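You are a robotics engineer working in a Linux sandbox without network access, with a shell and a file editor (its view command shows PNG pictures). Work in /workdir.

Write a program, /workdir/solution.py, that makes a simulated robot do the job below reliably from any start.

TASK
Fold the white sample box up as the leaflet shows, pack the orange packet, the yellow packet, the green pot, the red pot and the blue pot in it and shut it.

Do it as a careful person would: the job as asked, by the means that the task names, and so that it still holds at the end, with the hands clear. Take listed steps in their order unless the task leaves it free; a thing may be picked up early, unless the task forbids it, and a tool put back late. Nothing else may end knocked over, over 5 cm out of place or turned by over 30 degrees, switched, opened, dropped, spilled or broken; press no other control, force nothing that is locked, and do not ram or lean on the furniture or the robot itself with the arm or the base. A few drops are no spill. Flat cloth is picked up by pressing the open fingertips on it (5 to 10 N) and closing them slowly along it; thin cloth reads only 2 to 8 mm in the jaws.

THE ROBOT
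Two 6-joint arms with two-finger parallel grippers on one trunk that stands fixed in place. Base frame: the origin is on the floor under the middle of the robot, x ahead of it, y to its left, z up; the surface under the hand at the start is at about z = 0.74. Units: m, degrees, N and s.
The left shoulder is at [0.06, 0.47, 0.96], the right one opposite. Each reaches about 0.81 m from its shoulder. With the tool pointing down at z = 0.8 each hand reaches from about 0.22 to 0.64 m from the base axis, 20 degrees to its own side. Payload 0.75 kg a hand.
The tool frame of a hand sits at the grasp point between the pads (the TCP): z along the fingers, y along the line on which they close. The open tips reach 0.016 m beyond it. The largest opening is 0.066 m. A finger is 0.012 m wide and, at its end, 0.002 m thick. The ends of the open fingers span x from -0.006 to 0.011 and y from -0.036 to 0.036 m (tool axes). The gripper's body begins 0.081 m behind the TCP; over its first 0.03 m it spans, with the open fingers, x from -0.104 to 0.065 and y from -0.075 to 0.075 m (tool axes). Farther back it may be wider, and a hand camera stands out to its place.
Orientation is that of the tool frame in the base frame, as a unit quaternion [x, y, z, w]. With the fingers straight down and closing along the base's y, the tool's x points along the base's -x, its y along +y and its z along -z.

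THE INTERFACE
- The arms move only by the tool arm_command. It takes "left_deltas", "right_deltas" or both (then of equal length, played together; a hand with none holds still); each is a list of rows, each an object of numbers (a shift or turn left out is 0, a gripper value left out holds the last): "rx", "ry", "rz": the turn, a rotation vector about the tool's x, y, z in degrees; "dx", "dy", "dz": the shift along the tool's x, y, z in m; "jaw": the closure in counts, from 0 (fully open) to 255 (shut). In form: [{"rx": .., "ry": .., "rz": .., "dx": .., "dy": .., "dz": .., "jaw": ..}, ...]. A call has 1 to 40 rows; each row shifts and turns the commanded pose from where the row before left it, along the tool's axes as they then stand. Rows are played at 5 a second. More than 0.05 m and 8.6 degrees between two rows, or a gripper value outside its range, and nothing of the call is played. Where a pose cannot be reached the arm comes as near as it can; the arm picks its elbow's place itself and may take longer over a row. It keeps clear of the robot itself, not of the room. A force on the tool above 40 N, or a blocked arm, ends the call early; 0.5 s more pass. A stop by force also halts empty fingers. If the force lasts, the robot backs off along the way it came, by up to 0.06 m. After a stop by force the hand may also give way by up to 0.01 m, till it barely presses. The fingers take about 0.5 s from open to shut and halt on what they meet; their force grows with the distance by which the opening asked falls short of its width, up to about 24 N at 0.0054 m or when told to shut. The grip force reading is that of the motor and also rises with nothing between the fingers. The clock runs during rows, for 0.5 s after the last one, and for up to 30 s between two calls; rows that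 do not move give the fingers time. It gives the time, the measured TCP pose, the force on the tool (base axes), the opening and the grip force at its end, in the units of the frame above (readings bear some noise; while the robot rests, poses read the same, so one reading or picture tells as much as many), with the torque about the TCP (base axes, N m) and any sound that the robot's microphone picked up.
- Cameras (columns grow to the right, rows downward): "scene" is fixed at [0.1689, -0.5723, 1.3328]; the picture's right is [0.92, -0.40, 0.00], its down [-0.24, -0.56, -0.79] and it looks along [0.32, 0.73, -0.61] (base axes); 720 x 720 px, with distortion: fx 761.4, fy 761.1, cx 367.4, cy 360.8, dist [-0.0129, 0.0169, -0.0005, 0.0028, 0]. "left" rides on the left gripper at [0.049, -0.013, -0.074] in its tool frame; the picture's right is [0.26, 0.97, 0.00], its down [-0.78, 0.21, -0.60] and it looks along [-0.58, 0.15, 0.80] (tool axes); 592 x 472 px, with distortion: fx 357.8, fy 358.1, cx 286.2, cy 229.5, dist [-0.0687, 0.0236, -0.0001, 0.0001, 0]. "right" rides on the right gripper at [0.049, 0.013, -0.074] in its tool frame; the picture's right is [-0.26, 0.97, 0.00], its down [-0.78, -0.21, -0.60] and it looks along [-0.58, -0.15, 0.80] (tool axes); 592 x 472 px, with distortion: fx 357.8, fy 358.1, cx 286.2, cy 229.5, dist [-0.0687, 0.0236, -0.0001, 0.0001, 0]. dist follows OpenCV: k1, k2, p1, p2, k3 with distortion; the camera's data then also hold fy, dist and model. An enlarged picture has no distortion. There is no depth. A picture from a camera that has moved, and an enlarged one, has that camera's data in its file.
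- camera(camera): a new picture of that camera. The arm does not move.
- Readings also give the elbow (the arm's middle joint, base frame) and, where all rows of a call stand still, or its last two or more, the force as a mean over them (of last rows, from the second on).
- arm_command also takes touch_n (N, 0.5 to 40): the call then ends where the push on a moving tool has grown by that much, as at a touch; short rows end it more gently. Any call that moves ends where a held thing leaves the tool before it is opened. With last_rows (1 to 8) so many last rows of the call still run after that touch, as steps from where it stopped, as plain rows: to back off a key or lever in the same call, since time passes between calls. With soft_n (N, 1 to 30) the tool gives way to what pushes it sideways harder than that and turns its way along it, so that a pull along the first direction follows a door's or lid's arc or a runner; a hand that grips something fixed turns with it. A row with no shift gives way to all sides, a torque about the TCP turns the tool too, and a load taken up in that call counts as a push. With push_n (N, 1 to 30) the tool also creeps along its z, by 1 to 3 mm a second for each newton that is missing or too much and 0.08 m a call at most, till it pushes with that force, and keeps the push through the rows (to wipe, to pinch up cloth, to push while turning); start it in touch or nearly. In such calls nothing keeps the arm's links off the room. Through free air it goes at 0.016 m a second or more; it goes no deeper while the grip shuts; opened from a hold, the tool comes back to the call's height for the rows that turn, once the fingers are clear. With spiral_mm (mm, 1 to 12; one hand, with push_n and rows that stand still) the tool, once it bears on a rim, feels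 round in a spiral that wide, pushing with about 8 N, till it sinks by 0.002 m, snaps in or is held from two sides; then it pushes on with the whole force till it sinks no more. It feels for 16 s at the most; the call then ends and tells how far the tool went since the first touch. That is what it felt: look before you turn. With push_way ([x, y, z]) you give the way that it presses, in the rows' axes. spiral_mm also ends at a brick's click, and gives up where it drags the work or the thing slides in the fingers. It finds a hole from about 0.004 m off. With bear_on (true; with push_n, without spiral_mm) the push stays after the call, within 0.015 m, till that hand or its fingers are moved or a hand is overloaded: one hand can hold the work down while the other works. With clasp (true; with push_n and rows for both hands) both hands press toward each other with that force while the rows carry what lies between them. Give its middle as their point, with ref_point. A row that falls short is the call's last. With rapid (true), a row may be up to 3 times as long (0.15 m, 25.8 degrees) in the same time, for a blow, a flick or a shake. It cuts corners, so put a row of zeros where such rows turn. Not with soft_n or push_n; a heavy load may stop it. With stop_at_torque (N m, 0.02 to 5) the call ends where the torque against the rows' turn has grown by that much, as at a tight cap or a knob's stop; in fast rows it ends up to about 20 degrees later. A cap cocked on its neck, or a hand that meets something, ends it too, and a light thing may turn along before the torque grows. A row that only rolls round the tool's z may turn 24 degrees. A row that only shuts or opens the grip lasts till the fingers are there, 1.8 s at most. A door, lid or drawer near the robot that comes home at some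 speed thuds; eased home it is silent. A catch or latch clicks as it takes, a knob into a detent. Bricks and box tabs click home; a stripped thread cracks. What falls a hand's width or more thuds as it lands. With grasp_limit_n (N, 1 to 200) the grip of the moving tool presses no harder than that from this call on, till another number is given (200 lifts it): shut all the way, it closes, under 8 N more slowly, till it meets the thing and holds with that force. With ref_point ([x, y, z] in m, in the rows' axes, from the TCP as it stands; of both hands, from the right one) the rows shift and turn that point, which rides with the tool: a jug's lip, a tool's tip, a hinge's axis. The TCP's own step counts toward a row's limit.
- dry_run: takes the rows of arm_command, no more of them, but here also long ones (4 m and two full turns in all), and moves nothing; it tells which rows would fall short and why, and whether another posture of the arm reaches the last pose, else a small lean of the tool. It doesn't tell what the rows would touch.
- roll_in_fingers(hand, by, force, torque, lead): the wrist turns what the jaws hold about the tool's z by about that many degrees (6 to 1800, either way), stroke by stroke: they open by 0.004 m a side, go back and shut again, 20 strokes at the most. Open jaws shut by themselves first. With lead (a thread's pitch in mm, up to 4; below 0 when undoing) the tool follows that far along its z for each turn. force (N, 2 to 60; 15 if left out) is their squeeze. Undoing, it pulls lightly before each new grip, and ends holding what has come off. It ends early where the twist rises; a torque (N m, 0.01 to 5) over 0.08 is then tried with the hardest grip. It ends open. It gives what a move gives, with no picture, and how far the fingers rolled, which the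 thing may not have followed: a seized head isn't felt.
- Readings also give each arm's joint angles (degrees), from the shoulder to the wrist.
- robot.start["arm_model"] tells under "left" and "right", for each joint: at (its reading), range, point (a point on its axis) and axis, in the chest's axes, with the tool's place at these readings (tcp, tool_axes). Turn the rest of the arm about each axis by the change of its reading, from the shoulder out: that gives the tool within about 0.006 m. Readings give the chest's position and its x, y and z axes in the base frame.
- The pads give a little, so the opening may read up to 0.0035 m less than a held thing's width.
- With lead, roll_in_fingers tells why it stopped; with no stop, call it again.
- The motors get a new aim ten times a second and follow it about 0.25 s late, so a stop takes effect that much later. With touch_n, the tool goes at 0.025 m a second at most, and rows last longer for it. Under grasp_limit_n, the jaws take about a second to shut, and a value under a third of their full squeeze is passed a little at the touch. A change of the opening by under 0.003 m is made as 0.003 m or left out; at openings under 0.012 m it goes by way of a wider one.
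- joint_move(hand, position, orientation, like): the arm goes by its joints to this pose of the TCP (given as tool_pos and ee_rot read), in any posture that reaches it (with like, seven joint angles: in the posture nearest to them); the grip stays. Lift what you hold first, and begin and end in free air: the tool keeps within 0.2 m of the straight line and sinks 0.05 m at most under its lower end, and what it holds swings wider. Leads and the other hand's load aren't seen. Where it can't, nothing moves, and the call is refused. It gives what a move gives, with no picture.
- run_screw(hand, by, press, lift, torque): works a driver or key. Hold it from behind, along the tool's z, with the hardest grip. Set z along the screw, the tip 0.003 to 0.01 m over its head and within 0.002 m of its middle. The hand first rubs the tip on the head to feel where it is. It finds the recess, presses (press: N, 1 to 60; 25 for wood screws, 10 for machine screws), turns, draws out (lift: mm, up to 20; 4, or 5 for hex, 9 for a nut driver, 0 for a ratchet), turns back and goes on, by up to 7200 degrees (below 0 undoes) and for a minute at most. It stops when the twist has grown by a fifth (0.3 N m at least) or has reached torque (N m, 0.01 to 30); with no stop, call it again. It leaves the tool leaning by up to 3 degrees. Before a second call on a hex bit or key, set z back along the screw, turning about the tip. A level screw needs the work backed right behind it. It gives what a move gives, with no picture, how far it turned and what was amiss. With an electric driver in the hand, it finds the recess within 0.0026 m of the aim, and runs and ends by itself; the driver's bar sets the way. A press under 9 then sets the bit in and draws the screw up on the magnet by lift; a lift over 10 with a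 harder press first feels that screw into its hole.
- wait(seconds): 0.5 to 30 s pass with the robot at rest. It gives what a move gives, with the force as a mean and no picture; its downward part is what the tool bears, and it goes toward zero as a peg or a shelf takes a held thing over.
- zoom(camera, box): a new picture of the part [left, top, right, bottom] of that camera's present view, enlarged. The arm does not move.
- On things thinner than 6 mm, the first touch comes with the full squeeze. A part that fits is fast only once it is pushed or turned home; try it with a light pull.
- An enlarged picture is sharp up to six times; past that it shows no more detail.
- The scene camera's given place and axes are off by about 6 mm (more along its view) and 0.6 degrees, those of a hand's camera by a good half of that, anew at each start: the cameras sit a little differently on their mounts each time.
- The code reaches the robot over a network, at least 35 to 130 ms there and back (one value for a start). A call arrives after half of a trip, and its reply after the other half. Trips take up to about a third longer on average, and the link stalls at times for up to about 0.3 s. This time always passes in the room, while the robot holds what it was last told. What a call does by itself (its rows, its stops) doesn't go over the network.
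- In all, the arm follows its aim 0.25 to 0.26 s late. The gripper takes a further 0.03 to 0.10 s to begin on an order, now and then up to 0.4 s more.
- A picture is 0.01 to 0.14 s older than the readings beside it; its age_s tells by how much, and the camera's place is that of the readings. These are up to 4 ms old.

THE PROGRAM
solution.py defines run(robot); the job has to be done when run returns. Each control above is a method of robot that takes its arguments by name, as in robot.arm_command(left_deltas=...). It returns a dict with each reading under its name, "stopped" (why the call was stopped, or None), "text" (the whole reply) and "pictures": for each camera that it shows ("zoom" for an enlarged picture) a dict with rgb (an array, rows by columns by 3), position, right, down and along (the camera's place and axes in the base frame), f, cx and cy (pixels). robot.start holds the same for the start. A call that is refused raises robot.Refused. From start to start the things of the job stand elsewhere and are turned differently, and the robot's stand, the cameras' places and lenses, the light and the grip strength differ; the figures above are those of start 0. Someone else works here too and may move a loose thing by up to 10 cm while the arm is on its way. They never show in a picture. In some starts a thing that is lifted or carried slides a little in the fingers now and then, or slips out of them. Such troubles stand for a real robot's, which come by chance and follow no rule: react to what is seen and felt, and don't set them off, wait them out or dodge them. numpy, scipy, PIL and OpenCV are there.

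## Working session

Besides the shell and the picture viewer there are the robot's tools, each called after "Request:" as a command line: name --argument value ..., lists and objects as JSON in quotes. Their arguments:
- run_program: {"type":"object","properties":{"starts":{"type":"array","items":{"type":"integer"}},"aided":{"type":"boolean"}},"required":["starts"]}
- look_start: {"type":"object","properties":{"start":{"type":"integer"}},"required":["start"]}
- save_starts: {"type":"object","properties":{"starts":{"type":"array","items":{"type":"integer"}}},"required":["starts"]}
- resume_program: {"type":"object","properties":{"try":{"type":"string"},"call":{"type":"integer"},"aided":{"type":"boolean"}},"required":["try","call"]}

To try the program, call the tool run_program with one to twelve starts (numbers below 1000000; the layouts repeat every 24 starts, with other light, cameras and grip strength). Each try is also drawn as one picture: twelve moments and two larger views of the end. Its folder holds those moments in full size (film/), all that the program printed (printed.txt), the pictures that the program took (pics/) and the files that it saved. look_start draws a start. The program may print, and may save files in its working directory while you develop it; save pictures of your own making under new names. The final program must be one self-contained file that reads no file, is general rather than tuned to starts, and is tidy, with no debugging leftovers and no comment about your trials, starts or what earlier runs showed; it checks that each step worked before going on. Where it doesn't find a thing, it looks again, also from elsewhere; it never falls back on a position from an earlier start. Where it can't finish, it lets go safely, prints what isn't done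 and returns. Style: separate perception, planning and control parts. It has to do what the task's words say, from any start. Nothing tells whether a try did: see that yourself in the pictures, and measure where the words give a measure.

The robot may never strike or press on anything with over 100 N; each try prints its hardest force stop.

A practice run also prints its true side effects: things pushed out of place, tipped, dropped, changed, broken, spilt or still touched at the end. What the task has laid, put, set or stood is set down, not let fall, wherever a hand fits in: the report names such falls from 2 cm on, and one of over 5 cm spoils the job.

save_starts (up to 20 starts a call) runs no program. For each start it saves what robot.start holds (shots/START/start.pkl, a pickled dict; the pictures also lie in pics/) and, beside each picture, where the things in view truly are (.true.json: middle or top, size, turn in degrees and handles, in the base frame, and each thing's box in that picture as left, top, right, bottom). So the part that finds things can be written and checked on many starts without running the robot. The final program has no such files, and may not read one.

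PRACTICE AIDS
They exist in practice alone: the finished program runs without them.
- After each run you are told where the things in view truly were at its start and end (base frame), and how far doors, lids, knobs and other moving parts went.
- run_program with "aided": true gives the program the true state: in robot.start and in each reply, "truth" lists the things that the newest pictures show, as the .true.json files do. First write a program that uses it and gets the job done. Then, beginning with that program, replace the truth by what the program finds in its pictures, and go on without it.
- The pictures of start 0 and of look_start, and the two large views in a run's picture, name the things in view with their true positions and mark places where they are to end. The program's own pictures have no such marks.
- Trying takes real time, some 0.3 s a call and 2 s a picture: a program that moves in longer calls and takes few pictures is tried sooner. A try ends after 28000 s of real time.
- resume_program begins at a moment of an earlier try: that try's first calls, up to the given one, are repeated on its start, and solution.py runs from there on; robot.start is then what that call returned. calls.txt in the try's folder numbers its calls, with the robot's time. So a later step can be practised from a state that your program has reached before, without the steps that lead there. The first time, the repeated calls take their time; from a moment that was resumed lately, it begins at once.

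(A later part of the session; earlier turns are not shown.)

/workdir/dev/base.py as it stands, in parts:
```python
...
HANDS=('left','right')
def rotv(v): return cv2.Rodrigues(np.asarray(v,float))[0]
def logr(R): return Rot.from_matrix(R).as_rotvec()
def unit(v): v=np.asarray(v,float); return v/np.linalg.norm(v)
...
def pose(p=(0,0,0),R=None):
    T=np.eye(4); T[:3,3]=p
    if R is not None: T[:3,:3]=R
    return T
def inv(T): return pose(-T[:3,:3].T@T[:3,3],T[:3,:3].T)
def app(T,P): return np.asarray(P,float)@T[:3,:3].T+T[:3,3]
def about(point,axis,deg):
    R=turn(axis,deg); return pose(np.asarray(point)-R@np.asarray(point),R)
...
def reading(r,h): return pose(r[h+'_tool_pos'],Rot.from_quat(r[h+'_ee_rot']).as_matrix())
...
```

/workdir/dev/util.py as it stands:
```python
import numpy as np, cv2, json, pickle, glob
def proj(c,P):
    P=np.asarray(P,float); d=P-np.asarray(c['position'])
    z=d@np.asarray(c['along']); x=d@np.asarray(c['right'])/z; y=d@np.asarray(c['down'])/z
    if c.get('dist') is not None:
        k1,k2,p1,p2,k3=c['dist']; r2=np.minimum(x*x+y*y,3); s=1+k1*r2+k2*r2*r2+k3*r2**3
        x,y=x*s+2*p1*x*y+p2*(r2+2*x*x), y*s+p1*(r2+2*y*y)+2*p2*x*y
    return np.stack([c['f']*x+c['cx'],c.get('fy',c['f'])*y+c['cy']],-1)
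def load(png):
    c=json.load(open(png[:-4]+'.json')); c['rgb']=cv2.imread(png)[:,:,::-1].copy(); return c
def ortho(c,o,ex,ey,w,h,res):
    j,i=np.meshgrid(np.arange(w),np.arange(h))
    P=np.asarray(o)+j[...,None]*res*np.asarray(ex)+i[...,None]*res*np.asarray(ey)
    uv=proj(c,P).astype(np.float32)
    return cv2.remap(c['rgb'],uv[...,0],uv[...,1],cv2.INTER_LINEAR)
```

Request:
run_program --starts '[16]' --aided true

```text
start 16: the program ran to its end; ended at 127 s after 99 calls; force stops 0; side effects: none; picture: runs/005_start16/film.png
truly, at the start (base frame, m): white sample box middle [0.344, -0.018, 0.741], turned -180.0 degrees; orange packet middle [0.552, -0.062, 0.75], turned 14.0 degrees; white sample box inside top [0.344, -0.019, 0.743], turned -180.0 degrees; yellow packet middle [0.543, -0.212, 0.75], turned 1.0 degrees; green pot middle [0.487, 0.206, 0.75], turned -45.0 degrees; red pot middle [0.545, 0.105, 0.75], turned -103.0 degrees; blue pot middle [0.541, 0.003, 0.75], turned -89.0 degrees; white sample box inner wall middle [0.343, 0.142, 0.741], turned to 0.0 degrees (shut 90.0, open 0.0); white sample box wall top middle [0.344, 0.116, 0.741], turned to -0.0 degrees (shut 90.0, open 0.0); white sample box front wall middle [0.344, 0.088, 0.741], turned to -0.0 degrees (shut 90.0, open 0.0); white sample box lid middle [0.345, -0.224, 0.741], turned to 0.0 degrees (shut 90.0, open 0.0); white sample box back wall middle [0.345, -0.123, 0.741], turned to -0.0 degrees (shut 90.0, open 0.0); white sample box left front ear middle [0.469, 0.091, 0.741], turned to -0.0 degrees (shut 90.0, open 0.0); white sample box left lid wing middle [0.461, -0.226, 0.741], turned to 0.0 degrees (shut 90.0, open 0.0); white sample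 box left back ear middle [0.47, -0.122, 0.741], turned to 0.0 degrees (shut 90.0, open 0.0); white sample box lid flap middle [0.346, -0.32, 0.741], turned to 0.0 degrees (shut 90.0, open 0.0)
truly, at the end (base frame, m): white sample box middle [0.344, -0.018, 0.741], turned -180.0 degrees; orange packet middle [0.552, -0.062, 0.75], turned 14.0 degrees; white sample box inside top [0.344, -0.019, 0.743], turned -180.0 degrees; yellow packet middle [0.543, -0.212, 0.75], turned 1.0 degrees; green pot middle [0.487, 0.206, 0.75], turned -45.0 degrees; red pot middle [0.545, 0.105, 0.75], turned -103.0 degrees; blue pot middle [0.541, 0.003, 0.75], turned -89.0 degrees; upright grey clip middle [0.375, -0.41, 0.753], turned -90.0 degrees; upright grey clip middle [0.375, -0.446, 0.753], turned -90.0 degrees; upright grey clip middle [0.375, -0.482, 0.753], turned -90.0 degrees; upright grey clip middle [0.375, -0.518, 0.753], turned -90.0 degrees; white sample box lid flap middle [0.346, -0.32, 0.741], turned to 0.0 degrees (shut 90.0, open 0.0); small red t-shirt middle [0.426, 0.505, 0.742], its own corners (two of the hem, then the upper outer ends) [[0.194, 0.339, 0.742], [0.194, 0.672, 0.742], [0.541, 0.758, 0.743], [0.541, 0.253, 0.743]], the middle of its top edge [0.629, 0.505, 0.742], 100% lying open; long sample strip middle [0.575, -0.41, 0.768], turned -90.0 degrees; white sample box lid middle [0.345, -0.224, 0.741], turned to 0.0 degrees (shut 90.0, open 0.0); short sample strip middle [0.562, -0.446, 0.762], turned -90.0 degrees
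truly, parts that move: white sample box inner wall turns from 90 (shut) to 0 (open) degrees: 0 at the start, 0 to 0 on the way, 0 at the end; white sample box wall top turns from 90 (shut) to 0 (open) degrees: -0 at the start, -0 to -0 on the way, -0 at the end; white sample box front wall turns from 90 (shut) to 0 (open) degrees: -0 at the start, -0 to -0 on the way, -0 at the end; white sample box lid turns from 90 (shut) to 0 (open) degrees: 0 at the start, 0 to 0 on the way, 0 at the end; white sample box back wall turns from 90 (shut) to 0 (open) degrees: -0 at the start, -0 to -0 on the way, -0 at the end; white sample box left front ear turns from 90 (shut) to 0 (open) degrees: -0 at the start, -0 to -0 on the way, -0 at the end; white sample box left lid wing turns from 90 (shut) to 0 (open) degrees: 0 at the start, 0 to 0 on the way, 0 at the end; white sample box left back ear turns from 90 (shut) to 0 (open) degrees: 0 at the start, 0 to 0 on the way, 0 at the end
/workdir/runs/005_start16 True
..................................................................................................................................................................................................................................................................................................................................................................................................................................................................................................................................................................................................................................................................................................................................................................................................................................................................................................................................................................................................................................................................................................................................................................................................................................................................................................................................................................................................................................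..........................................................................................................................
```

```bash
cd /workdir; python3 - <<'E'
import sys; sys.path.insert(0,'/workdir/dev')
from util import *
from base import *
D=pickle.load(open('runs/005_start16/log.pkl','rb'))
np.set_printoptions(precision=1,suppress=True,linewidth=200)
ims=[]
for i,l in enumerate(D['log']):
    h=l['h']; E=inv(l['cmd'])@reading(l['r'],h)
    if i%4==0:
        print(i,h,l['st'],(reading(l['r'],h)[:3,3]-l['cmd'][:3,3])*1000,np.degrees(logr(E[:3,:3])),l['ik'],l['r'][h+'_joint angles'])
        ims.append(l['pic']['rgb'][:,:,::-1])
cv2.imwrite('a.jpg',cv2.resize(np.vstack([np.hstack(ims[i*4:i*4+4]) for i in range(3)]),None,fx=0.7,fy=0.7,interpolation=cv2.INTER_AREA))
E
```

```text
0 left None [1.8 0.8 1.8] [-0.  -0.4  0.5] [-67.   43.9  59.3  -2.2  62.8 -87.2] [66.9, 43.9, 0.0, 59.3, 1.8, 62.9, 86.9]
4 left None [1.1 0.7 2.5] [-0.1 -0.1 -0. ] [-46.5  35.   76.6   3.4  66.5  67.5] [46.4, 34.8, 0.0, 76.6, -3.4, 66.5, -67.7]
8 left None [ 1.  -0.6 -4.3] [ 0.2 -0.  -0.1] [-42.3  11.6 107.2  -0.7  47.1  51.4] [42.1, 12.4, 0.0, 107.1, 1.1, 46.7, -51.7]
12 left None [0.2 0.1 1.4] [-0.1 -0.   0.2] [-69.2  26.   89.3  21.3  70.  -24.3] [69.2, 26.1, 0.0, 89.0, -21.4, 70.3, 24.1]
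16 left None [ 1.7 -0.1 -6.8] [-0.2  0.8 -0.6] [-38.5  29.9  78.3 -25.1  84.8   2.8] [38.5, 31.2, 0.0, 77.6, 24.8, 85.0, -2.5]
20 left None [ -1.1   0.8 -11.8] [1.2 0.8 0.5] [-55.   24.5  82.9   1.3  56.7  57.5] [55.1, 25.9, 0.0, 82.9, -1.4, 56.8, -57.9]
24 right None [ 1.2 -1.3  3.6] [ 0.  -0.4  0. ] [53.5 43.5 72.7 10.1 66.2 64.9] [53.4, 43.2, 0.0, 72.8, 9.8, 66.5, 65.0]
28 right None [ 1.2  0.2 -4.8] [ 0.3  0.4 -0. ] [ 38.3   9.8 110.5  32.9  59.    4.5] [38.3, 10.8, 0.0, 110.1, 32.7, 59.0, 4.2]
32 right None [ 0.9 -1.1 -1. ] [-0.3  0.5 -0.2] [ 50.5   2.1 122.9 -19.8  52.4 -39.9] [50.4, 2.6, 0.0, 122.6, -20.1, 52.8, -40.0]
36 right None [1.  0.2 0.8] [-0.   0.1  0.1] [  34.9   30.8   93.2   11.9   62.7 -100.1] [34.9, 31.0, 0.0, 92.9, 11.7, 62.8, -99.9]
40 right None [4.1 1.8 5.4] [ 0.2 -0.9 -0.4] [ 34.3  16.8 125.6  39.9  43.3 -44.5] [34.2, 16.2, 0.0, 125.1, 39.8, 43.3, -44.6]
44 right None [ 1.5 -1.6  1.9] [ 0.2 -0.   0.2] [ 66.2   3.9 128.5 -53.   35.2 -30.8] [65.8, 3.5, 0.0, 128.7, -53.2, 35.1, -30.7]
```

View /workdir/a.jpg

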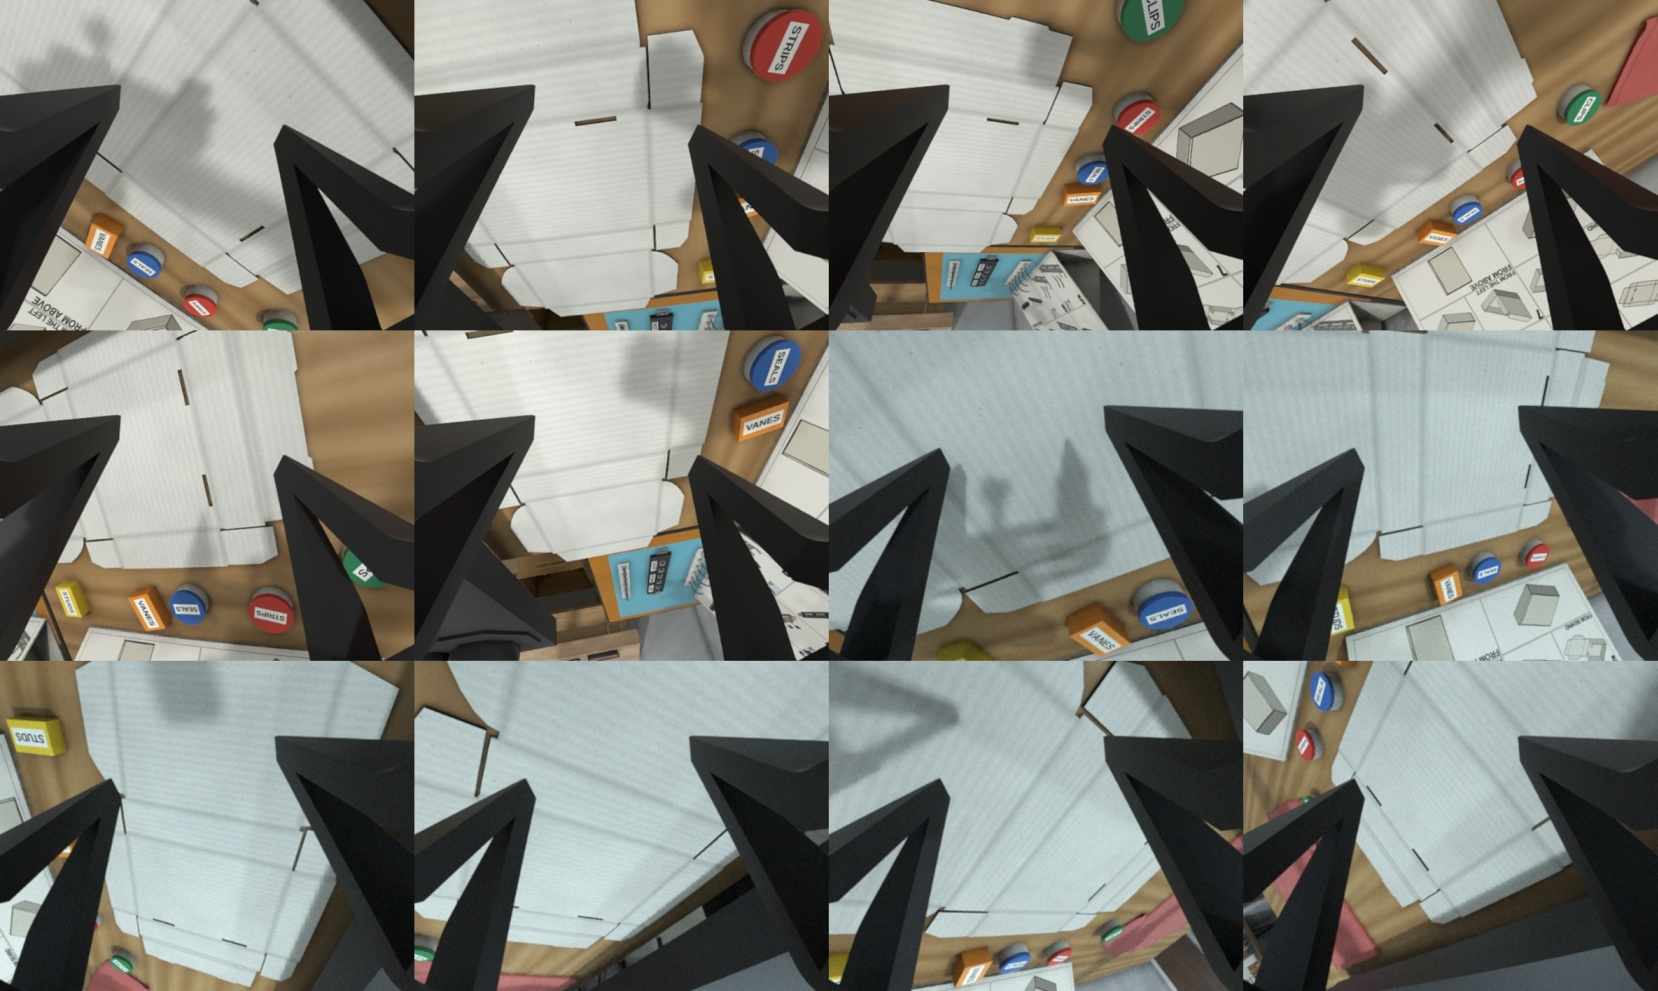

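```bash
cd /workdir; cat > dev/vis.py <<'E'
HALF=np.array([(0,183.5),(38.5,183.5),(40.5,186.7),(72,186.7),(74,183.5),(96,183.5),(99,132),(103,131.5),(103,85),(101.5,80),(104.6,80),(104.6,139.5),(137.5,139.5),(148,120),(148.5,80),(150,80),(150,-80),(148.5,-80),(148,-114),(137,-134),(105,-134),(105,-80),(102.5,-80),(102.5,-130.5),(98.5,-130.5),(98.5,-136),(105,-137.5),(113,-142.5),(121,-151),(129,-163),(137.5,-180),(137.5,-260),(100,-276),(99,-283),(94,-283),(82,-322.5),(0,-322.5)])/1000
SLOT=np.array([(37.5,77),(37.5,72.4),(75,72.4),(75,77),(37.5,77)])/1000
def flat_edges(step=0.004,half=None,slot=None):
    P=[];D=[];N=[];I=[];k=0
    for poly in (HALF if half is None else half,SLOT if slot is None else slot):
        for a,b in zip(poly[:-1],poly[1:]):
            L=np.linalg.norm(b-a); d=(b-a)/L; k+=1
            if L<0.006: continue
            for t in np.linspace(0.002,L-0.002,max(2,int(L/step))):
                for m in (1,-1):
                    p=a+t*d; P.append((m*p[0],p[1],0.003)); D.append((m*d[0],d[1],0)); N.append((-m*d[1],d[0],0)); I.append((k-1,t/L))
    return np.array(P),np.array(D),np.array(N),np.array(I)
def cam_pose(pic):
    u,_,vt=np.linalg.svd(np.column_stack([pic['right'],pic['down'],pic['along']])); return pose(pic['position'],u@vt)
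def pixels(pic,Q):
    z=np.maximum(Q[...,2],1e-3); x=Q[...,0]/z; y=Q[...,1]/z
    if pic.get('dist') is not None:
        k1,k2,p1,p2,k3=pic['dist']; r2=np.minimum(x*x+y*y,2); s=1+k1*r2+k2*r2*r2+k3*r2**3
        x,y=x*s+2*p1*x*y+p2*(r2+2*x*x), y*s+p1*(r2+2*y*y)+2*p2*x*y
    return np.stack([pic['f']*x+pic['cx'],pic.get('fy',pic['f'])*y+pic['cy']],-1)
def project(pic,C,P): return pixels(pic,app(inv(C),P))
def sample(img,uv,border=0):
    uv=uv.astype(np.float32); return cv2.remap(img,uv[...,0],uv[...,1],cv2.INTER_LINEAR,borderValue=border)
def twist(x): return pose(x[:3],rotv(x[3:6]))
def prep(pic):
    rgb=cv2.GaussianBlur(pic['rgb'],(0,0),0.7).astype(np.float32)
    white=rgb.min(2); top=np.percentile(white,90)
    dark=((rgb.max(2)<0.42*top)&(rgb[...,0]<1.25*rgb[...,2]+4)).astype(np.uint8)
    dark=cv2.dilate(cv2.morphologyEx(dark,cv2.MORPH_OPEN,np.ones((9,9),np.uint8)),np.ones((9,9),np.uint8))
    return white/top,(1-dark).astype(np.float32)
def find_edges(pic,im,C,P,D,N,reach):
    white,free=im
    uv=project(pic,C,P); t=project(pic,C,P+1e-3*D)-uv; t/=np.linalg.norm(t,axis=1,keepdims=True)+1e-9
    n=t[:,::-1]*[1,-1]; o=((project(pic,C,P+1e-3*N)-uv)*n).sum(1); n*=np.sign(o)[:,None]
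    s=np.arange(-reach-2,reach+2.01,0.5); line=uv[:,None]+s[None,:,None]*n[:,None]
    prof=sum(sample(white,line+k*t[:,None]) for k in (-1.5,0,1.5))/3
    ok=sample(free,line)>0.99
    g=(prof[:,:-4]-prof[:,4:]); lg=g/(prof[:,:-4]+0.1); good=ok[:,:-4]&ok[:,4:]&(prof[:,:-4]>0.35)
    sc=np.where(good,np.minimum(lg,0.3)+0.3*g,0)*(1-0.5*(np.abs(s[2:-2])/(reach+1))**1)
    peak=np.zeros_like(good); peak[:,1:-1]=(g[:,1:-1]>=g[:,2:])&(g[:,1:-1]>=g[:,:-2])&good[:,2:]&good[:,:-2]
    sc=sc*peak; k=np.clip(sc.argmax(1),1,sc.shape[1]-2); i=np.arange(len(k))
    d=s[2:-2][k]+0.25*(g[i,k+1]-g[i,k-1])/(2*g[i,k]-g[i,k+1]-g[i,k-1]+1e-9)
    vis=ok[:,len(s)//2]&(app(inv(C),P)[:,2]>0.03)
    return vis&(sc[i,k]>0.12), uv+np.clip(d,-reach-2,reach+2)[:,None]*n, n, vis, np.abs(o)
def fit_cam(pic,C,E,reaches=(30,20,12,6,3,3),sig=(0.02,0.1)):
    P,D,N=E[:3]; im=prep(pic); x=np.zeros(6); W=np.diag([1/sig[0]]*3+[1/sig[1]]*3)
    for reach in reaches:
        ok,q,n,vis,ppm=find_edges(pic,im,C@twist(x),P,D,N,reach)
        f=lambda x:((project(pic,C@twist(x),P[ok])-q[ok])*n[ok]).sum(1)
        for it in range(4):
            r=f(x); J=np.column_stack([(f(x+1e-6*e)-r)/1e-6 for e in np.eye(6)])
            w=1/(1+(r/max(0.5,reach/6))**2)/3
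            H=J.T@(w[:,None]*J)+W@W; x=x-np.linalg.solve(H,J.T@(w*r)+W@W@x)
    r=f(x)
    return dict(C=C@twist(x),ok=ok,r=r,vis=vis,ppm=ppm,H=H,q=q,n=n)
E
cat > dev/t1.py <<'E'
exec(open('/workdir/dev/base.py').read()); exec(open('/workdir/dev/vis.py').read())
np.set_printoptions(precision=1,suppress=True,linewidth=200)
D=pickle.load(open('/workdir/runs/005_start16/log.pkl','rb')); B=D['B']; E=flat_edges(); ims=[]
for i,l in enumerate(D['log']):
    pic=l['pic']; C0=inv(B)@cam_pose(pic); F=fit_cam(pic,C0,E); h=l['h']; T=reading(l['r'],h)
    M=inv(T)@cam_pose(pic); Tt=B@F['C']@inv(M); Er=inv(T)@Tt
    print(i,h[0],F['ok'].sum(),F['vis'].sum(),'%.2f'%np.median(abs(F['r'])),'dp',(Tt[:3,3]-T[:3,3])*1000,'dr tool',np.degrees(logr(Er[:3,:3])),'base',T[:3,:3]@np.degrees(logr(Er[:3,:3])), M[:3,3]*1000)
    im=pic['rgb'][:,:,::-1].copy()
    for p in project(pic,F['C'],E[0]): cv2.circle(im,tuple(np.clip(p,-1e4,1e4).round().astype(int)),1,(0,0,255),-1)
    if i%8==0: ims.append(im)
cv2.imwrite('/workdir/a.jpg',np.vstack([np.hstack(ims[i*3:i*3+3]) for i in range(2)]))
E
python3 dev/t1.py
```

```text
0 l 165 175 0.22 dp [1.3 1.4 3.1] dr tool [-0.1  1.5 -3.5] base [-0.6  2.2  3.1] [ 48.3 -12.9 -73.8]
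1 l 197 198 0.14 dp [-2.1 -0.7  1.2] dr tool [ 1.3 -0.8 -3.2] base [-1.5  0.6  3.2] [ 48.9 -12.9 -73.8]
2 l 292 306 0.22 dp [0.1 1.  4.1] dr tool [-0.9 -1.  -3.9] base [-1.9  1.6  3.4] [ 48.8 -12.9 -73.9]
3 l 247 248 0.19 dp [-1.4  3.   0.5] dr tool [ 0.5 -0.6 -4. ] base [-2.4  1.6  2.9] [ 48.7 -12.9 -73.6]
4 l 326 330 0.23 dp [-1.3 -0.2  2.9] dr tool [ 0.1 -1.6 -3.5] base [-1.6  0.8  3.4] [ 48.7 -12.7 -74.1]
5 l 283 286 0.21 dp [-1.4 -0.8  3.9] dr tool [ 0.5 -1.2 -3.6] base [-1.1  0.8  3.6] [ 48.6 -12.8 -73.8]
6 l 187 187 0.23 dp [-1.   1.3 -1. ] dr tool [ 0.9 -1.2 -3.2] base [-2.2  1.2  2.4] [ 48.8 -12.4 -73.9]
7 l 173 177 0.16 dp [ 0.4 -0.7  3.1] dr tool [ 0.1 -0.8 -4.2] base [-0.9  1.4  3.9] [ 48.6 -12.6 -73.7]
8 l 324 333 0.18 dp [-0.1  0.4  2.3] dr tool [ 0.2 -1.3 -3.9] base [-1.9  0.9  3.5] [ 48.6 -12.5 -73.9]
9 l 122 123 0.12 dp [ 2.  -1.3  4.6] dr tool [ 1.   0.5 -3.6] base [-0.   1.8  3.3] [ 48.2 -12.8 -73.9]
10 l 327 332 0.19 dp [-1.9  1.3  0.4] dr tool [ 1.1 -0.8 -3.5] base [-1.6  0.6  3.3] [ 48.8 -12.5 -73.8]
11 l 286 300 0.19 dp [ 2.  -1.4  3.4] dr tool [ 0.5 -1.7 -3.3] base [-0.5  0.8  3.6] [ 48.4 -12.6 -74.1]
12 l 251 252 0.12 dp [-2.2  0.1  1.6] dr tool [ 1.2  0.7 -3.4] base [-1.2  0.7  3.4] [ 48.1 -12.6 -73.9]
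13 l 184 189 0.22 dp [ 1.4 -1.7  4.2] dr tool [ 1.1 -0.4 -3.5] base [0.3 1.  3.6] [ 48.5 -13.2 -74.1]
14 l 199 200 0.24 dp [-0.4 -1.6  2.6] dr tool [ 1.2 -0.7 -3.4] base [-0.9  1.1  3.4] [ 48.5 -12.6 -73.9]
15 l 107 107 0.10 dp [-0.  -1.   4.8] dr tool [ 0.9  0.9 -2.9] base [-0.2  1.3  2.9] [ 47.9 -13.1 -74. ]
16 l 309 315 0.24 dp [ 1.4 -2.   6. ] dr tool [ 1.2 -0.5 -3.1] base [0.2 0.9 3.2] [ 48.7 -12.8 -73.8]
17 l 193 198 0.18 dp [-0.8  0.4  2.6] dr tool [-0.2 -1.5 -3.5] base [-1.8  1.7  2.9] [ 48.9 -12.8 -73.6]
18 l 286 287 0.24 dp [-1.  -1.2  3. ] dr tool [ 0.1 -1.3 -3.7] base [-1.5  1.2  3.4] [ 49.  -12.7 -73.9]
19 l 312 315 0.20 dp [ 0.3 -0.5  4.7] dr tool [-0.3 -1.2 -3.9] base [-1.6  1.5  3.4] [ 48.8 -12.7 -73.8]
20 l 253 255 0.25 dp [-1.2 -0.4  2.5] dr tool [ 0.3 -1.3 -3.6] base [-1.6  1.4  3.1] [ 48.5 -12.7 -74.2]
21 l 104 111 0.15 dp [-0.1 -0.   5.1] dr tool [-0.  -1.  -4.4] base [-1.1  1.9  3.9] [ 48.5 -12.6 -74.2]
22 l 112 115 0.14 dp [ 0.2 -0.4  3.7] dr tool [ 0.1  0.9 -3.6] base [-0.3  1.8  3.2] [ 48.4 -13.  -73.8]
23 l 333 333 0.24 dp [-0.6 -1.1  2.4] dr tool [ 0.2 -1.4 -3.6] base [-1.7  1.3  3.2] [ 48.7 -12.7 -74.1]
24 r 102 102 0.11 dp [4.9 9.2 4. ] dr tool [-0.7 -2.1 -3. ] base [ 0.5 -2.4  2.8] [ 49.5  12.7 -73.2]
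25 r 343 348 0.16 dp [-6.   9.1  6.4] dr tool [ 2.2  0.3 -4.5] base [-1.3 -3.1  3.7] [ 49.6  13.5 -73.3]
26 r 260 261 0.14 dp [-7.4 13.7  5.9] dr tool [ 1.7 -1.6 -4.8] base [ 0.2 -2.9  4.4] [ 49.5  13.5 -73.5]
27 r 182 183 0.19 dp [-7.1 14.6  4.8] dr tool [ 2.2 -1.3 -4.5] base [ 0.8 -2.3  4.5] [ 49.7  13.3 -73.4]
28 r 243 243 0.17 dp [ 4.7  3.7 -1.4] dr tool [ 1.5 -2.3 -3.8] base [ 0.  -4.   2.5] [ 49.6  12.8 -73.8]
29 r 133 134 0.13 dp [1.7 8.9 6.3] dr tool [-1.9 -1.6 -4.4] base [ 0.6 -3.   4.1] [ 49.4  12.7 -73.8]
30 r 311 329 0.16 dp [-0.2  6.8  0.9] dr tool [ 2.9 -0.4 -3.6] base [-0.2 -3.5  3.1] [ 49.4  13.2 -73.4]
31 r 118 121 0.16 dp [-10.7  15.9   0. ] dr tool [ 3.  -1.4 -3.8] base [ 0.1 -0.3  5. ] [ 49.2  13.3 -73.6]
32 r 336 341 0.19 dp [-5.6 15.   3.5] dr tool [ 2.7 -0.8 -3.9] base [ 0.3 -1.9  4.4] [ 49.5  13.7 -73.4]
33 r 422 422 0.15 dp [-8.7  5.2  3.6] dr tool [ 1.   1.7 -4.7] base [-2.5 -3.2  3. ] [ 49.2  13.6 -73.5]
34 r 270 274 0.20 dp [-9.5 16.7  5.2] dr tool [ 2.2 -1.6 -3.9] base [ 0.6 -1.6  4.5] [ 49.1  13.2 -73.5]
35 r 328 337 0.15 dp [-8.2 17.4  4.4] dr tool [ 1.  -2.4 -4.5] base [ 0.9 -1.4  5. ] [ 49.8  13.5 -73.2]
36 r 224 229 0.17 dp [-5.1  6.3  2.2] dr tool [ 1.5  2.2 -3.6] base [-0.1 -2.9  3.4] [ 49.2  13.7 -73.1]
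37 r 292 292 0.17 dp [-6.4  5.1  2.8] dr tool [ 1.5  2.  -4.1] base [-1.  -3.2  3.5] [ 49.5  13.5 -73.7]
38 r 93 95 0.10 dp [4.7 8.3 3.5] dr tool [-0.1 -2.6 -4.1] base [ 0.6 -2.6  4.1] [ 49.6  13.  -73.5]
39 r 167 194 0.19 dp [ 0.9 10.8  6.6] dr tool [ 1.2 -1.5 -4. ] base [ 0.3 -1.9  4. ] [ 49.8  12.9 -73.5]
40 r 246 248 0.15 dp [-1.   4.8  0.7] dr tool [ 2.5 -0.6 -4.2] base [-0.5 -3.7  3.1] [ 49.7  13.  -73.3]
41 r 275 277 0.13 dp [-0.1  4.7 -3.5] dr tool [ 3.   0.5 -2.6] base [-0.5 -3.   2.6] [ 49.5  13.  -73.5]
42 r 315 315 0.16 dp [-9.4 16.   3.3] dr tool [ 2.6 -1.5 -4. ] base [ 0.1 -1.3  4.8] [ 49.2  13.5 -73.6]
43 r 314 319 0.12 dp [-6.8  1.6  0. ] dr tool [-0.5  2.6 -3.6] base [-1.9 -2.7  3. ] [ 49.3  13.3 -73.3]
44 r 96 217 0.13 dp [-13.4  17.3   3. ] dr tool [ 1.6 -2.  -4.1] base [-0.4 -0.4  4.8] [ 49.3  13.6 -73.8]
45 r 274 278 0.15 dp [-5.4  6.3  2.9] dr tool [ 1.7  2.  -3.8] base [-0.5 -2.9  3.6] [ 49.2  13.4 -73.4]
46 r 46 55 0.16 dp [-11.4  16.8   0.8] dr tool [ 2.3 -0.2 -3.4] base [-0.4  0.   4.1] [ 48.7  13.4 -73.3]
47 r 305 308 0.16 dp [-1.4  3.  -2.7] dr tool [ 3.1  0.2 -3.3] base [-1.  -3.6  2.5] [ 49.4  13.1 -73.6]
```

```bash
cd /workdir; cat > dev/t2.py <<'E'
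exec(open('/workdir/dev/base.py').read()); exec(open('/workdir/dev/vis.py').read())
np.set_printoptions(precision=2,suppress=True,linewidth=200)
D=pickle.load(open('/workdir/runs/005_start16/log.pkl','rb')); B=D['B']
half=HALF.copy(); slot=SLOT.copy()
Cs=[inv(B)@cam_pose(l['pic']) for l in D['log']]
for it in range(5):
    E=flat_edges(0.002,half,slot); R=[]
    for i,l in enumerate(D['log']):
        F=fit_cam(l['pic'],Cs[i],E,reaches=(30,20,12,6,3,3) if it==0 else (3,3),sig=(0.05,0.2)); Cs[i]=F['C']; ok=F['ok']
        R.append(np.column_stack([E[3][ok],-F['r']/F['ppm'][ok],F['ppm'][ok]]))
    R=np.vstack(R); k=0; out=[]
    for poly in (half,slot):
        A=[];b=[]; n=len(poly)
        for j in range(n-1):
            r=R[(R[:,0]==k)&(abs(R[:,2]*R[:,3])<2.5)]; k+=1
            d=unit(poly[j+1]-poly[j]); nn=np.array([-d[1],d[0]])
            for _,t,e,w in r:
                row=np.zeros((n,2)); row[j]=(1-t)*nn; row[j+1]=t*nn; w=min(w,3)/np.sqrt(1+(e*w/0.5)**2); A.append(row.ravel()*w); b.append(e*w)
        A=np.vstack([A,1.5*np.eye(2*n)]); b=np.r_[b,np.zeros(2*n)]
        poly+=np.linalg.lstsq(A,b,rcond=None)[0].reshape(-1,2)/1000
    slot[0]=slot[-1]=(slot[0]+slot[-1])/2+[slot[0,0]-slot[-1,0],slot[-1,1]-slot[0,1]]*np.array([.5,.5]); half[0,0]=half[-1,0]=0
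    print(it,np.median(abs(R[:,2]*R[:,3])))
print(np.round(half*1000,1).tolist()); print(np.round(slot*1000,1).tolist())
# mosaic
acc=np.zeros((1000,1700)); W=np.zeros_like(acc)
j,i=np.meshgrid(np.arange(1700),np.arange(1000)); P=np.stack([(165-i/3)/1000,(210-j/3)/1000,0*i+0.003],-1)
for l,C in zip(D['log'],Cs):
    w,f=prep(l['pic']); uv=project(l['pic'],C,P); Q=app(inv(C),P); ww=(sample(f,uv)>0.99)*(Q[...,2]>0.03)*(C[2,3]/np.linalg.norm(Q,axis=-1)**2)**6
    acc+=ww*sample(w,uv); W+=ww
im=(np.clip(acc/(W+1e-9),0,1)**1.5*255).astype(np.uint8); np.save('/workdir/dev/mosaic.npy',acc/(W+1e-9))
prof=(acc/(W+1e-9))[300:700].mean(0); v=210-np.arange(1700)/3
from scipy.ndimage import gaussian_filter1d as g
d=g(prof,3)-g(prof,25)
for c in (133,81.5,-81.5,-129.5,-282.5):
    m=abs(v-c)<6; print('crease v',c,v[m][d[m].argmin()].round(1),d[m].min().round(3))
for a,b,c in ((450,800,101.5),(1150,1350,97.2)):
    prof=(acc/(W+1e-9))[:,a:b].mean(1); u=165-np.arange(1000)/3; d=g(prof,3)-g(prof,25)
    for s in (1,-1): m=abs(u-s*c)<6; print('crease u',s*c,u[m][d[m].argmin()].round(1))
im=cv2.cvtColor(im,cv2.COLOR_GRAY2BGR)
for poly in (half,slot):
    cv2.polylines(im,[np.column_stack([(210-poly[:,1]*1000)*3,(165-poly[:,0]*1000)*3]).round().astype(np.int32)],False,(0,0,255),1)
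cv2.imwrite('/workdir/a.png',im)
pickle.dump((half,slot,Cs),open('/workdir/dev/fit16.pkl','wb'))
E
python3 dev/t2.py
```

```text
0 0.17139478449526505
1 0.12509861173903716
2 0.10817301852874628
3 0.10139856985803568
4 0.09641367050685794
[[0.0, 183.3], [38.5, 183.3], [40.5, 186.3], [72.0, 186.3], [74.0, 183.4], [96.3, 183.4], [99.3, 132.0], [102.7, 131.5], [103.0, 85.0], [101.5, 80.0], [105.2, 80.0], [105.1, 138.9], [138.1, 139.0], [148.2, 118.6], [148.1, 80.0], [150.1, 80.0], [150.0, -80.0], [148.0, -80.0], [148.2, -113.6], [138.0, -134.0], [104.9, -134.1], [104.8, -80.0], [101.8, -80.0], [101.9, -130.5], [98.5, -130.5], [98.5, -136.1], [105.2, -137.6], [113.1, -142.7], [121.1, -151.4], [129.2, -163.7], [137.4, -180.1], [137.4, -260.8], [98.5, -276.4], [97.8, -282.8], [92.9, -282.7], [80.9, -322.6], [0.0, -322.7]]
[[37.5, 77.4], [37.5, 72.8], [75.0, 72.9], [75.0, 77.3], [37.5, 77.4]]
crease v 133 129.7 -0.045
crease v 81.5 75.7 -0.178
crease v -81.5 -82.3 -0.066
crease v -129.5 -130.3 -0.058
crease v -282.5 -282.7 -0.057
crease u 101.5 101.3
crease u -101.5 -101.7
crease u 97.2 96.7
crease u -97.2 -97.3
```

View /workdir/a.png

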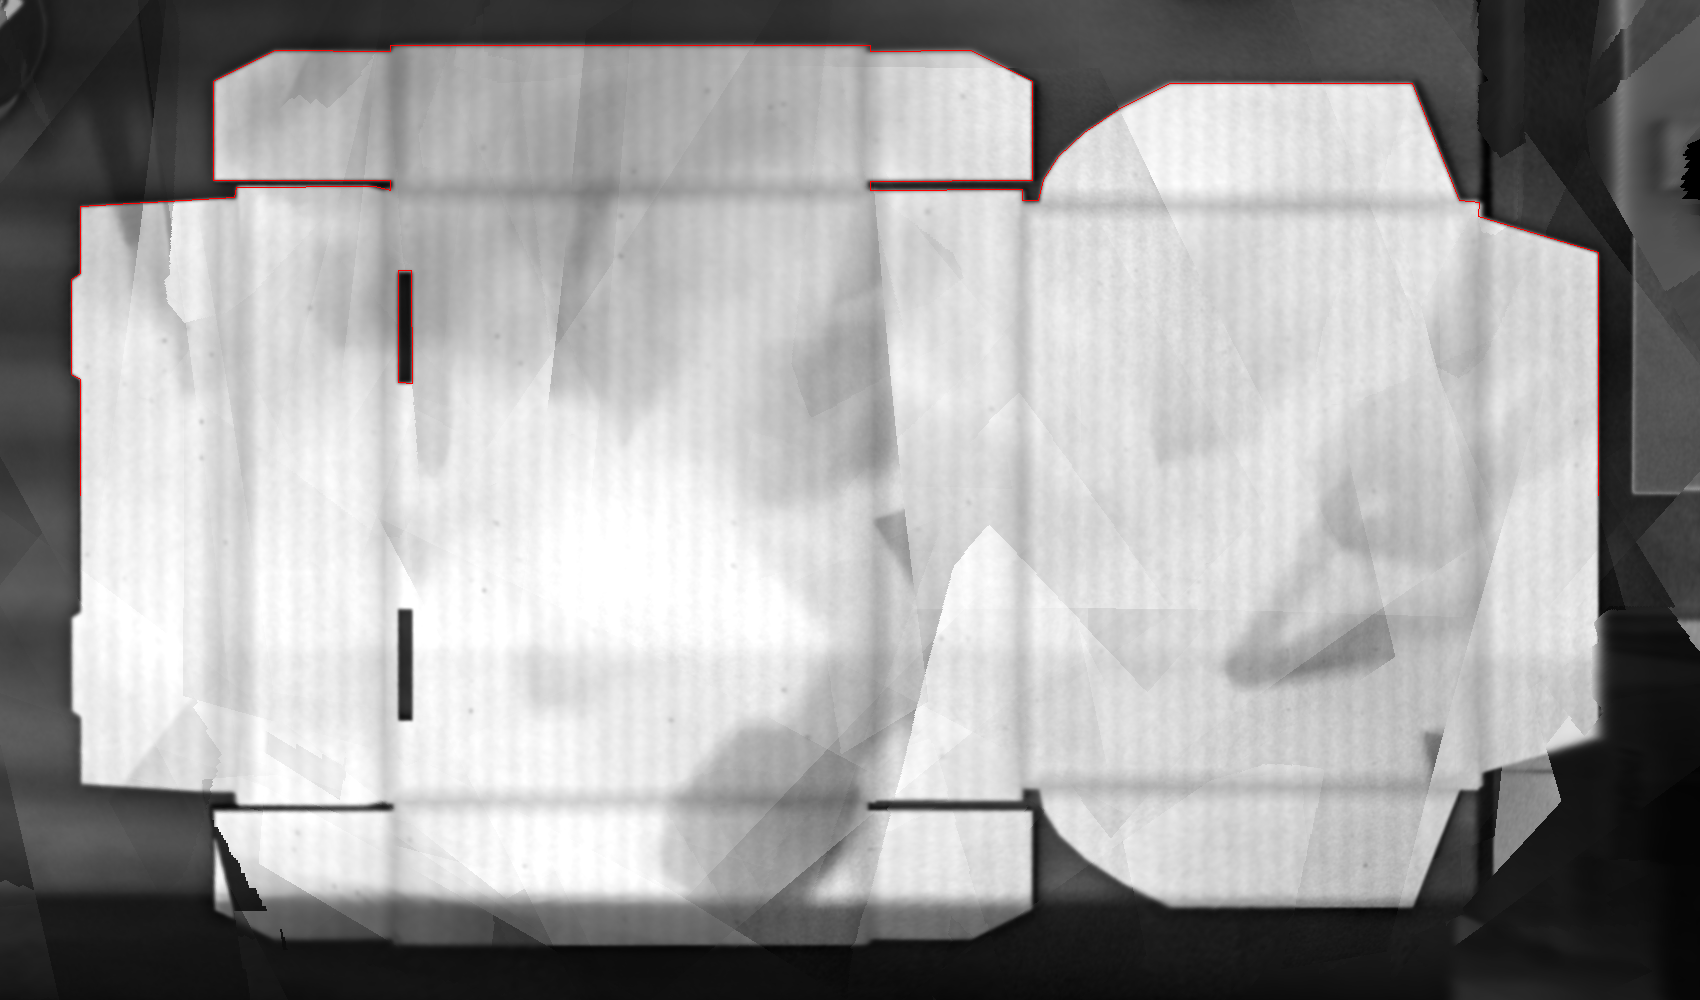

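```bash
cd /workdir; cat > dev/t3.py <<'E'
exec(open('/workdir/dev/base.py').read()); exec(open('/workdir/dev/vis.py').read())
from scipy.optimize import least_squares
np.set_printoptions(precision=2,suppress=True,linewidth=200)
D=pickle.load(open('/workdir/runs/005_start16/log.pkl','rb')); B=D['B']
half,slot,Cs=pickle.load(open('/workdir/dev/fit16.pkl','rb')); E=flat_edges(0.004,half,slot)
JI=[0,1,3,4,5,6]
def chain(m,q):
    T=pose([0,0,0.96]); out=[]
    for j in JI:
        out.append((app(T,m['point'][j]),T[:3,:3]@unit(m['axis'][j]))); T=T@about(m['point'][j],m['axis'][j],q[j]-m['at'][j])
    return out,app(T,m['tcp'])
S=[]
for i,l in enumerate(D['log']):
    F=fit_cam(l['pic'],Cs[i],E,reaches=(3,3),sig=(0.05,0.2)); h=l['h']; m=D['start']['arm_model'][h]; q=np.array(l['r'][h+'_joint angles'])
    ax,tcp=chain(m,q); T=reading(l['r'],h)
    coms=[(2,(ax[1][0]*.3+ax[2][0]*.7),0.79),(3,(ax[2][0]+ax[3][0])/2,0.32),(4,(ax[3][0]+ax[4][0])/2,0.41),(5,ax[4][0]*.75+tcp*.25,0.12),(6,app(T,[-0.01,0,-0.1]),0.55)]
    tau=np.array([sum(np.cross(c-p,[0,0,-9.81*ms])@a for k,c,ms in coms if k>j) for j,(p,a) in enumerate(ax)])
    qc=l['ik']*([-1,1,1,-1,1,-1] if h=='left' else 1)
    prev=D['log'][i-1]['ik']*([-1,1,1,-1,1,-1] if h=='left' else 1)
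    S.append(dict(h=h,C=F['C'],L=np.linalg.cholesky(F['H']).T,ax=ax,tau=tau,Cr=cam_pose(l['pic']),T=T,lag=qc-q[JI],q=q[JI],dirn=np.sign(qc-prev),fk=tcp-T[:3,3]))
print('fk err',np.abs([s['fk'] for s in S]).max(0)*1000)
print('tau',np.array([s['tau'] for s in S])[::6])
def model(s,x,use):
    d=x[:6].copy()
    if 'g' in use: d+=x[12:18]*s['tau']
    if 'b' in use: d+=x[18:24]*np.tanh(s['tau']/0.05)
    if 'd' in use: d+=x[24:30]*s['dirn']
    if 's' in use: d+=x[36:42]*np.radians(s['q'])
    A=np.eye(4)
    if 'B' in use: A=about([.06,0,.96],X,x[33])@about([.06,0,.96],Y,x[34])@pose(x[30:33]*0.003)
    for (p,a),dj in zip(s['ax'],d): A=A@about(p,a,dj)
    return A@s['Cr']@twist(x[6:12]*([.003]*3+[.01]*3))
for use in ('','g','B','gB','gb','gd','gs','gbdB','gbdBs'):
  for h in HANDS:
    SS=[s for s in S if s['h']==h]
    def err(x,s):
        Dm=inv(s['C'])@inv(B)@model(s,x,use); return np.r_[Dm[:3,3],logr(Dm[:3,:3])]
    def f(x):
        out=[x/3]
        for s in SS:
            H=s['L'].T@s['L']*10; Cv=np.linalg.inv(H)+np.diag([0.0003**2]*3+[0.001**2]*3); out.append(np.linalg.solve(np.linalg.cholesky(Cv),err(x,s)))
        return np.concatenate(out)
    r=least_squares(f,np.zeros(42)); x=r.x
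    e=np.array([(B@s['C']@inv(s['Cr'])@s['T'])[:3,3]-(model(s,x,use)@inv(s['Cr'])@s['T'])[:3,3] for s in SS])*1000
    print(use.ljust(6),h[0],'cost %.0f'%r.cost,'tcp rms',np.sqrt((e**2).mean(0)),'off',x[:6],'mount',x[6:12]*([3]*3+[.57]*3))
    if len(use)>3: print('      g',x[12:18],'b',x[18:24],'d',x[24:30],'B',x[30:35],'s',x[36:42])
E
python3 dev/t3.py
```

```text
fk err [0.43 0.59 0.71]
tau [[ 0.    8.16  3.35  0.04  0.15  0.01]
 [ 0.    8.57  3.36  0.23  0.1  -0.02]
 [ 0.    6.54  2.99  0.2  -0.02 -0.02]
 [ 0.    7.17  3.12 -0.06  0.12 -0.01]
 [ 0.    7.72  2.96 -0.04 -0.01  0.  ]
 [ 0.    3.94  2.69 -0.16 -0.04  0.02]
 [ 0.    6.6   2.67 -0.13 -0.08  0.01]
 [ 0.    4.87  2.93  0.21  0.04 -0.02]]
       l cost 53 tcp rms [0.43 0.34 0.36] off [-0.48 -0.11  0.19  1.66 -0.2   1.76] mount [-0.59  1.57 -1.58 -0.26  0.51 -0.25]
       r cost 4379 tcp rms [ 2.56 11.43  4.21] off [ 1.37 -0.7   0.88 -2.08 -2.43  0.3 ] mount [ 2.41  5.42  1.59 -0.    1.06 -1.13]
g      l cost 47 tcp rms [0.44 0.32 0.32] off [-0.49 -0.39  0.41  1.65 -0.18  1.6 ] mount [-0.78  1.48 -1.32 -0.26  0.59 -0.38]
g      r cost 4246 tcp rms [ 2.47 11.43  4.06] off [ 1.36 -1.26  1.45 -2.1  -2.36  0.91] mount [ 2.    5.15  2.35 -0.01  1.46 -1.58]
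B      l cost 34 tcp rms [0.28 0.29 0.3 ] off [-0.28  0.11  0.    1.69 -0.22  1.66] mount [-1.26  1.31 -0.69 -0.22  0.66 -0.49]
B      r cost 3318 tcp rms [ 2.13 10.42  3.69] off [ 0.14 -0.74 -0.25 -2.25 -1.88 -2.43] mount [ 2.08  4.8   1.24 -0.28  0.09  0.23]
gB     l cost 32 tcp rms [0.29 0.28 0.31] off [-0.28 -0.12  0.32  1.7  -0.17  1.67] mount [-1.25  1.37 -0.79 -0.22  0.65 -0.49]
gB     r cost 3288 tcp rms [ 2.12 10.4   3.7 ] off [ 0.15 -0.23 -0.   -2.23 -2.05 -1.93] mount [ 1.64  4.34  1.67 -0.28  0.38 -0.14]
gb     l cost 46 tcp rms [0.43 0.31 0.32] off [-0.49 -0.2   0.19  1.65 -0.19  1.66] mount [-0.73  1.45 -1.31 -0.25  0.56 -0.33]
gb     r cost 4229 tcp rms [ 2.47 11.45  4.06] off [ 1.37 -0.63  0.73 -2.15 -2.35  0.68] mount [ 2.25  5.19  2.34 -0.06  1.31 -1.35]
gd     l cost 44 tcp rms [0.43 0.32 0.31] off [-0.49 -0.45  0.47  1.65 -0.16  1.66] mount [-0.76  1.41 -1.16 -0.25  0.56 -0.33]
gd     r cost 4215 tcp rms [ 2.55 11.36  4.05] off [ 1.36 -1.36  1.5  -2.11 -2.3   0.93] mount [ 1.95  5.13  2.86 -0.    1.48 -1.61]
gs     l cost 44 tcp rms [0.45 0.3  0.33] off [-0.6  -0.58  0.32  1.66 -0.22  1.65] mount [-0.78  1.4  -1.   -0.26  0.57 -0.35]
gs     r cost 3915 tcp rms [ 2.68 11.17  4.1 ] off [ 0.7  -3.66  2.48 -2.25 -1.64  0.29] mount [ 2.41  3.98  5.27  0.07  1.08 -1.  ]
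gbdB   l cost 30 tcp rms [0.28 0.28 0.3 ] off [-0.29 -0.09  0.18  1.69 -0.16  1.74] mount [-1.18  1.34 -0.73 -0.21  0.61 -0.43]
      g [-0.    0.02 -0.1   0.29 -0.03  0.03] b [-0.   -0.09  0.18 -0.04  0.01  0.07] d [ 0.01 -0.01 -0.01  0.   -0.01 -0.  ] B [ 0.42  0.62  0.21 -0.02 -0.09] s [0. 0. 0. 0. 0. 0.]
gbdB   r cost 3274 tcp rms [ 2.13 10.38  3.72] off [ 0.16 -0.08  0.02 -2.24 -2.08 -2.04] mount [ 1.69  4.41  1.35 -0.29  0.28 -0.04]
      g [-0.   -0.01 -0.07  0.19  0.03 -4.45] b [-0.   -0.08  0.02  0.1  -0.    0.08] d [-0.01 -0.04 -0.04 -0.02 -0.02  0.03] B [-3.58  1.66 -0.25 -0.23  0.27] s [0. 0. 0. 0. 0. 0.]
gbdBs  l cost 26 tcp rms [0.3  0.18 0.3 ] off [-0.37 -0.1  -0.21  1.7  -0.5   1.74] mount [-1.25  1.09 -0.15 -0.22  0.62 -0.43]
      g [-0.    0.04 -0.03  0.41  0.3  -0.03] b [-0.   -0.1  -0.21 -0.05  0.03  0.04] d [ 0.   -0.02 -0.03  0.01 -0.02 -0.01] B [ 0.34  0.81  0.57 -0.02 -0.09] s [0.08 0.11 0.29 0.03 0.31 0.03]
gbdBs  r cost 3131 tcp rms [ 2.22 10.52  3.77] off [ 0.2  -0.42  0.09 -2.46 -1.41 -1.78] mount [ 1.56  4.53  0.95 -0.19  0.4  -0.15]
      g [ 0.    0.14 -0.04 -4.03 -1.21 -5.83] b [ 0.   -0.42  0.09 -0.11  0.05  0.3 ] d [-0.04 -0.03 -0.02  0.04  0.01 -0.06] B [-3.66  1.51 -0.62 -0.24  0.4 ] s [-0.02 -0.76 -0.17 -1.86 -0.69  0.05]
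```

```bash
cd /workdir; python3 - <<'E'
s=open('dev/t3.py').read()
s=s.replace("SS=[s for s in S if s['h']==h]","SS=[s for i,s in enumerate(S) if s['h']==h and i not in (44,)]").replace("('','g','B','gB','gb','gd','gs','gbdB','gbdBs')","('','g','B','gB','gbdB')")
s+="\nprint(e.round(1).T)\n"
open('dev/t3.py','w').write(s)
E
python3 dev/t3.py | tail -16
```

```text
 [ 0.    4.87  2.93  0.21  0.04 -0.02]]
       l cost 53 tcp rms [0.43 0.34 0.36] off [-0.48 -0.11  0.19  1.66 -0.2   1.76] mount [-0.59  1.57 -1.58 -0.26  0.51 -0.25]
       r cost 755 tcp rms [1.28 1.64 1.03] off [ 1.38 -0.71  0.99 -2.13 -2.56  1.03] mount [ 1.91  5.64  1.23 -0.03  1.51 -1.77]
g      l cost 47 tcp rms [0.44 0.32 0.32] off [-0.49 -0.39  0.41  1.65 -0.18  1.6 ] mount [-0.78  1.48 -1.32 -0.26  0.59 -0.38]
g      r cost 703 tcp rms [1.23 1.71 0.79] off [ 1.38 -1.23  1.44 -2.18 -2.53  0.86] mount [ 2.12  5.46  1.78 -0.02  1.44 -1.57]
B      l cost 34 tcp rms [0.28 0.29 0.3 ] off [-0.28  0.11  0.    1.69 -0.22  1.66] mount [-1.26  1.31 -0.69 -0.22  0.66 -0.49]
B      r cost 23 tcp rms [0.23 0.23 0.24] off [ 0.36 -0.27  0.06 -2.33 -2.24 -1.51] mount [ 1.78  5.03  1.01 -0.22  0.53 -0.37]
gB     l cost 32 tcp rms [0.29 0.28 0.31] off [-0.28 -0.12  0.32  1.7  -0.17  1.67] mount [-1.25  1.37 -0.79 -0.22  0.65 -0.49]
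gB     r cost 19 tcp rms [0.21 0.21 0.25] off [ 0.36 -0.32  0.22 -2.33 -2.24 -1.49] mount [ 1.8   5.03  1.05 -0.21  0.54 -0.38]
gbdB   l cost 30 tcp rms [0.28 0.28 0.3 ] off [-0.29 -0.09  0.18  1.69 -0.16  1.74] mount [-1.18  1.34 -0.73 -0.21  0.61 -0.43]
      g [-0.    0.02 -0.1   0.29 -0.03  0.03] b [-0.   -0.09  0.18 -0.04  0.01  0.07] d [ 0.01 -0.01 -0.01  0.   -0.01 -0.  ] B [ 0.42  0.62  0.21 -0.02 -0.09] s [0. 0. 0. 0. 0. 0.]
gbdB   r cost 19 tcp rms [0.21 0.22 0.25] off [ 0.36 -0.15  0.1  -2.33 -2.23 -1.52] mount [ 1.82  5.03  1.07 -0.21  0.51 -0.36]
      g [ 0.    0.01 -0.04  0.05  0.13 -0.02] b [-0.   -0.15  0.1   0.03  0.    0.1 ] d [-0.   -0.   -0.   -0.01 -0.   -0.01] B [-3.06  1.33 -0.03 -0.06  0.16] s [0. 0. 0. 0. 0. 0.]
[[ 0.2 -0.  -0.2 -0.  -0.   0.4 -0.1 -0.1 -0.1  0.1 -0.1 -0.1  0.1 -0.1  0.3  0.4 -0.2  0.1  0.3  0.4 -0.1  0.1 -0.3]
 [ 0.6  0.1  0.1 -0.1  0.1 -0.1 -0.1 -0.2  0.   0.4  0.1  0.1 -0.3  0.  -0.2  0.1 -0.2 -0.  -0.2  0.2 -0.4  0.3  0.1]
 [ 0.5  0.2  0.  -0.  -0.2 -0.4  0.  -0.  -0.  -0.   0.2  0.2  0.3  0.  -0.3 -0.2  0.2 -0.1 -0.2 -0.4  0.2  0.5 -0.1]]
```

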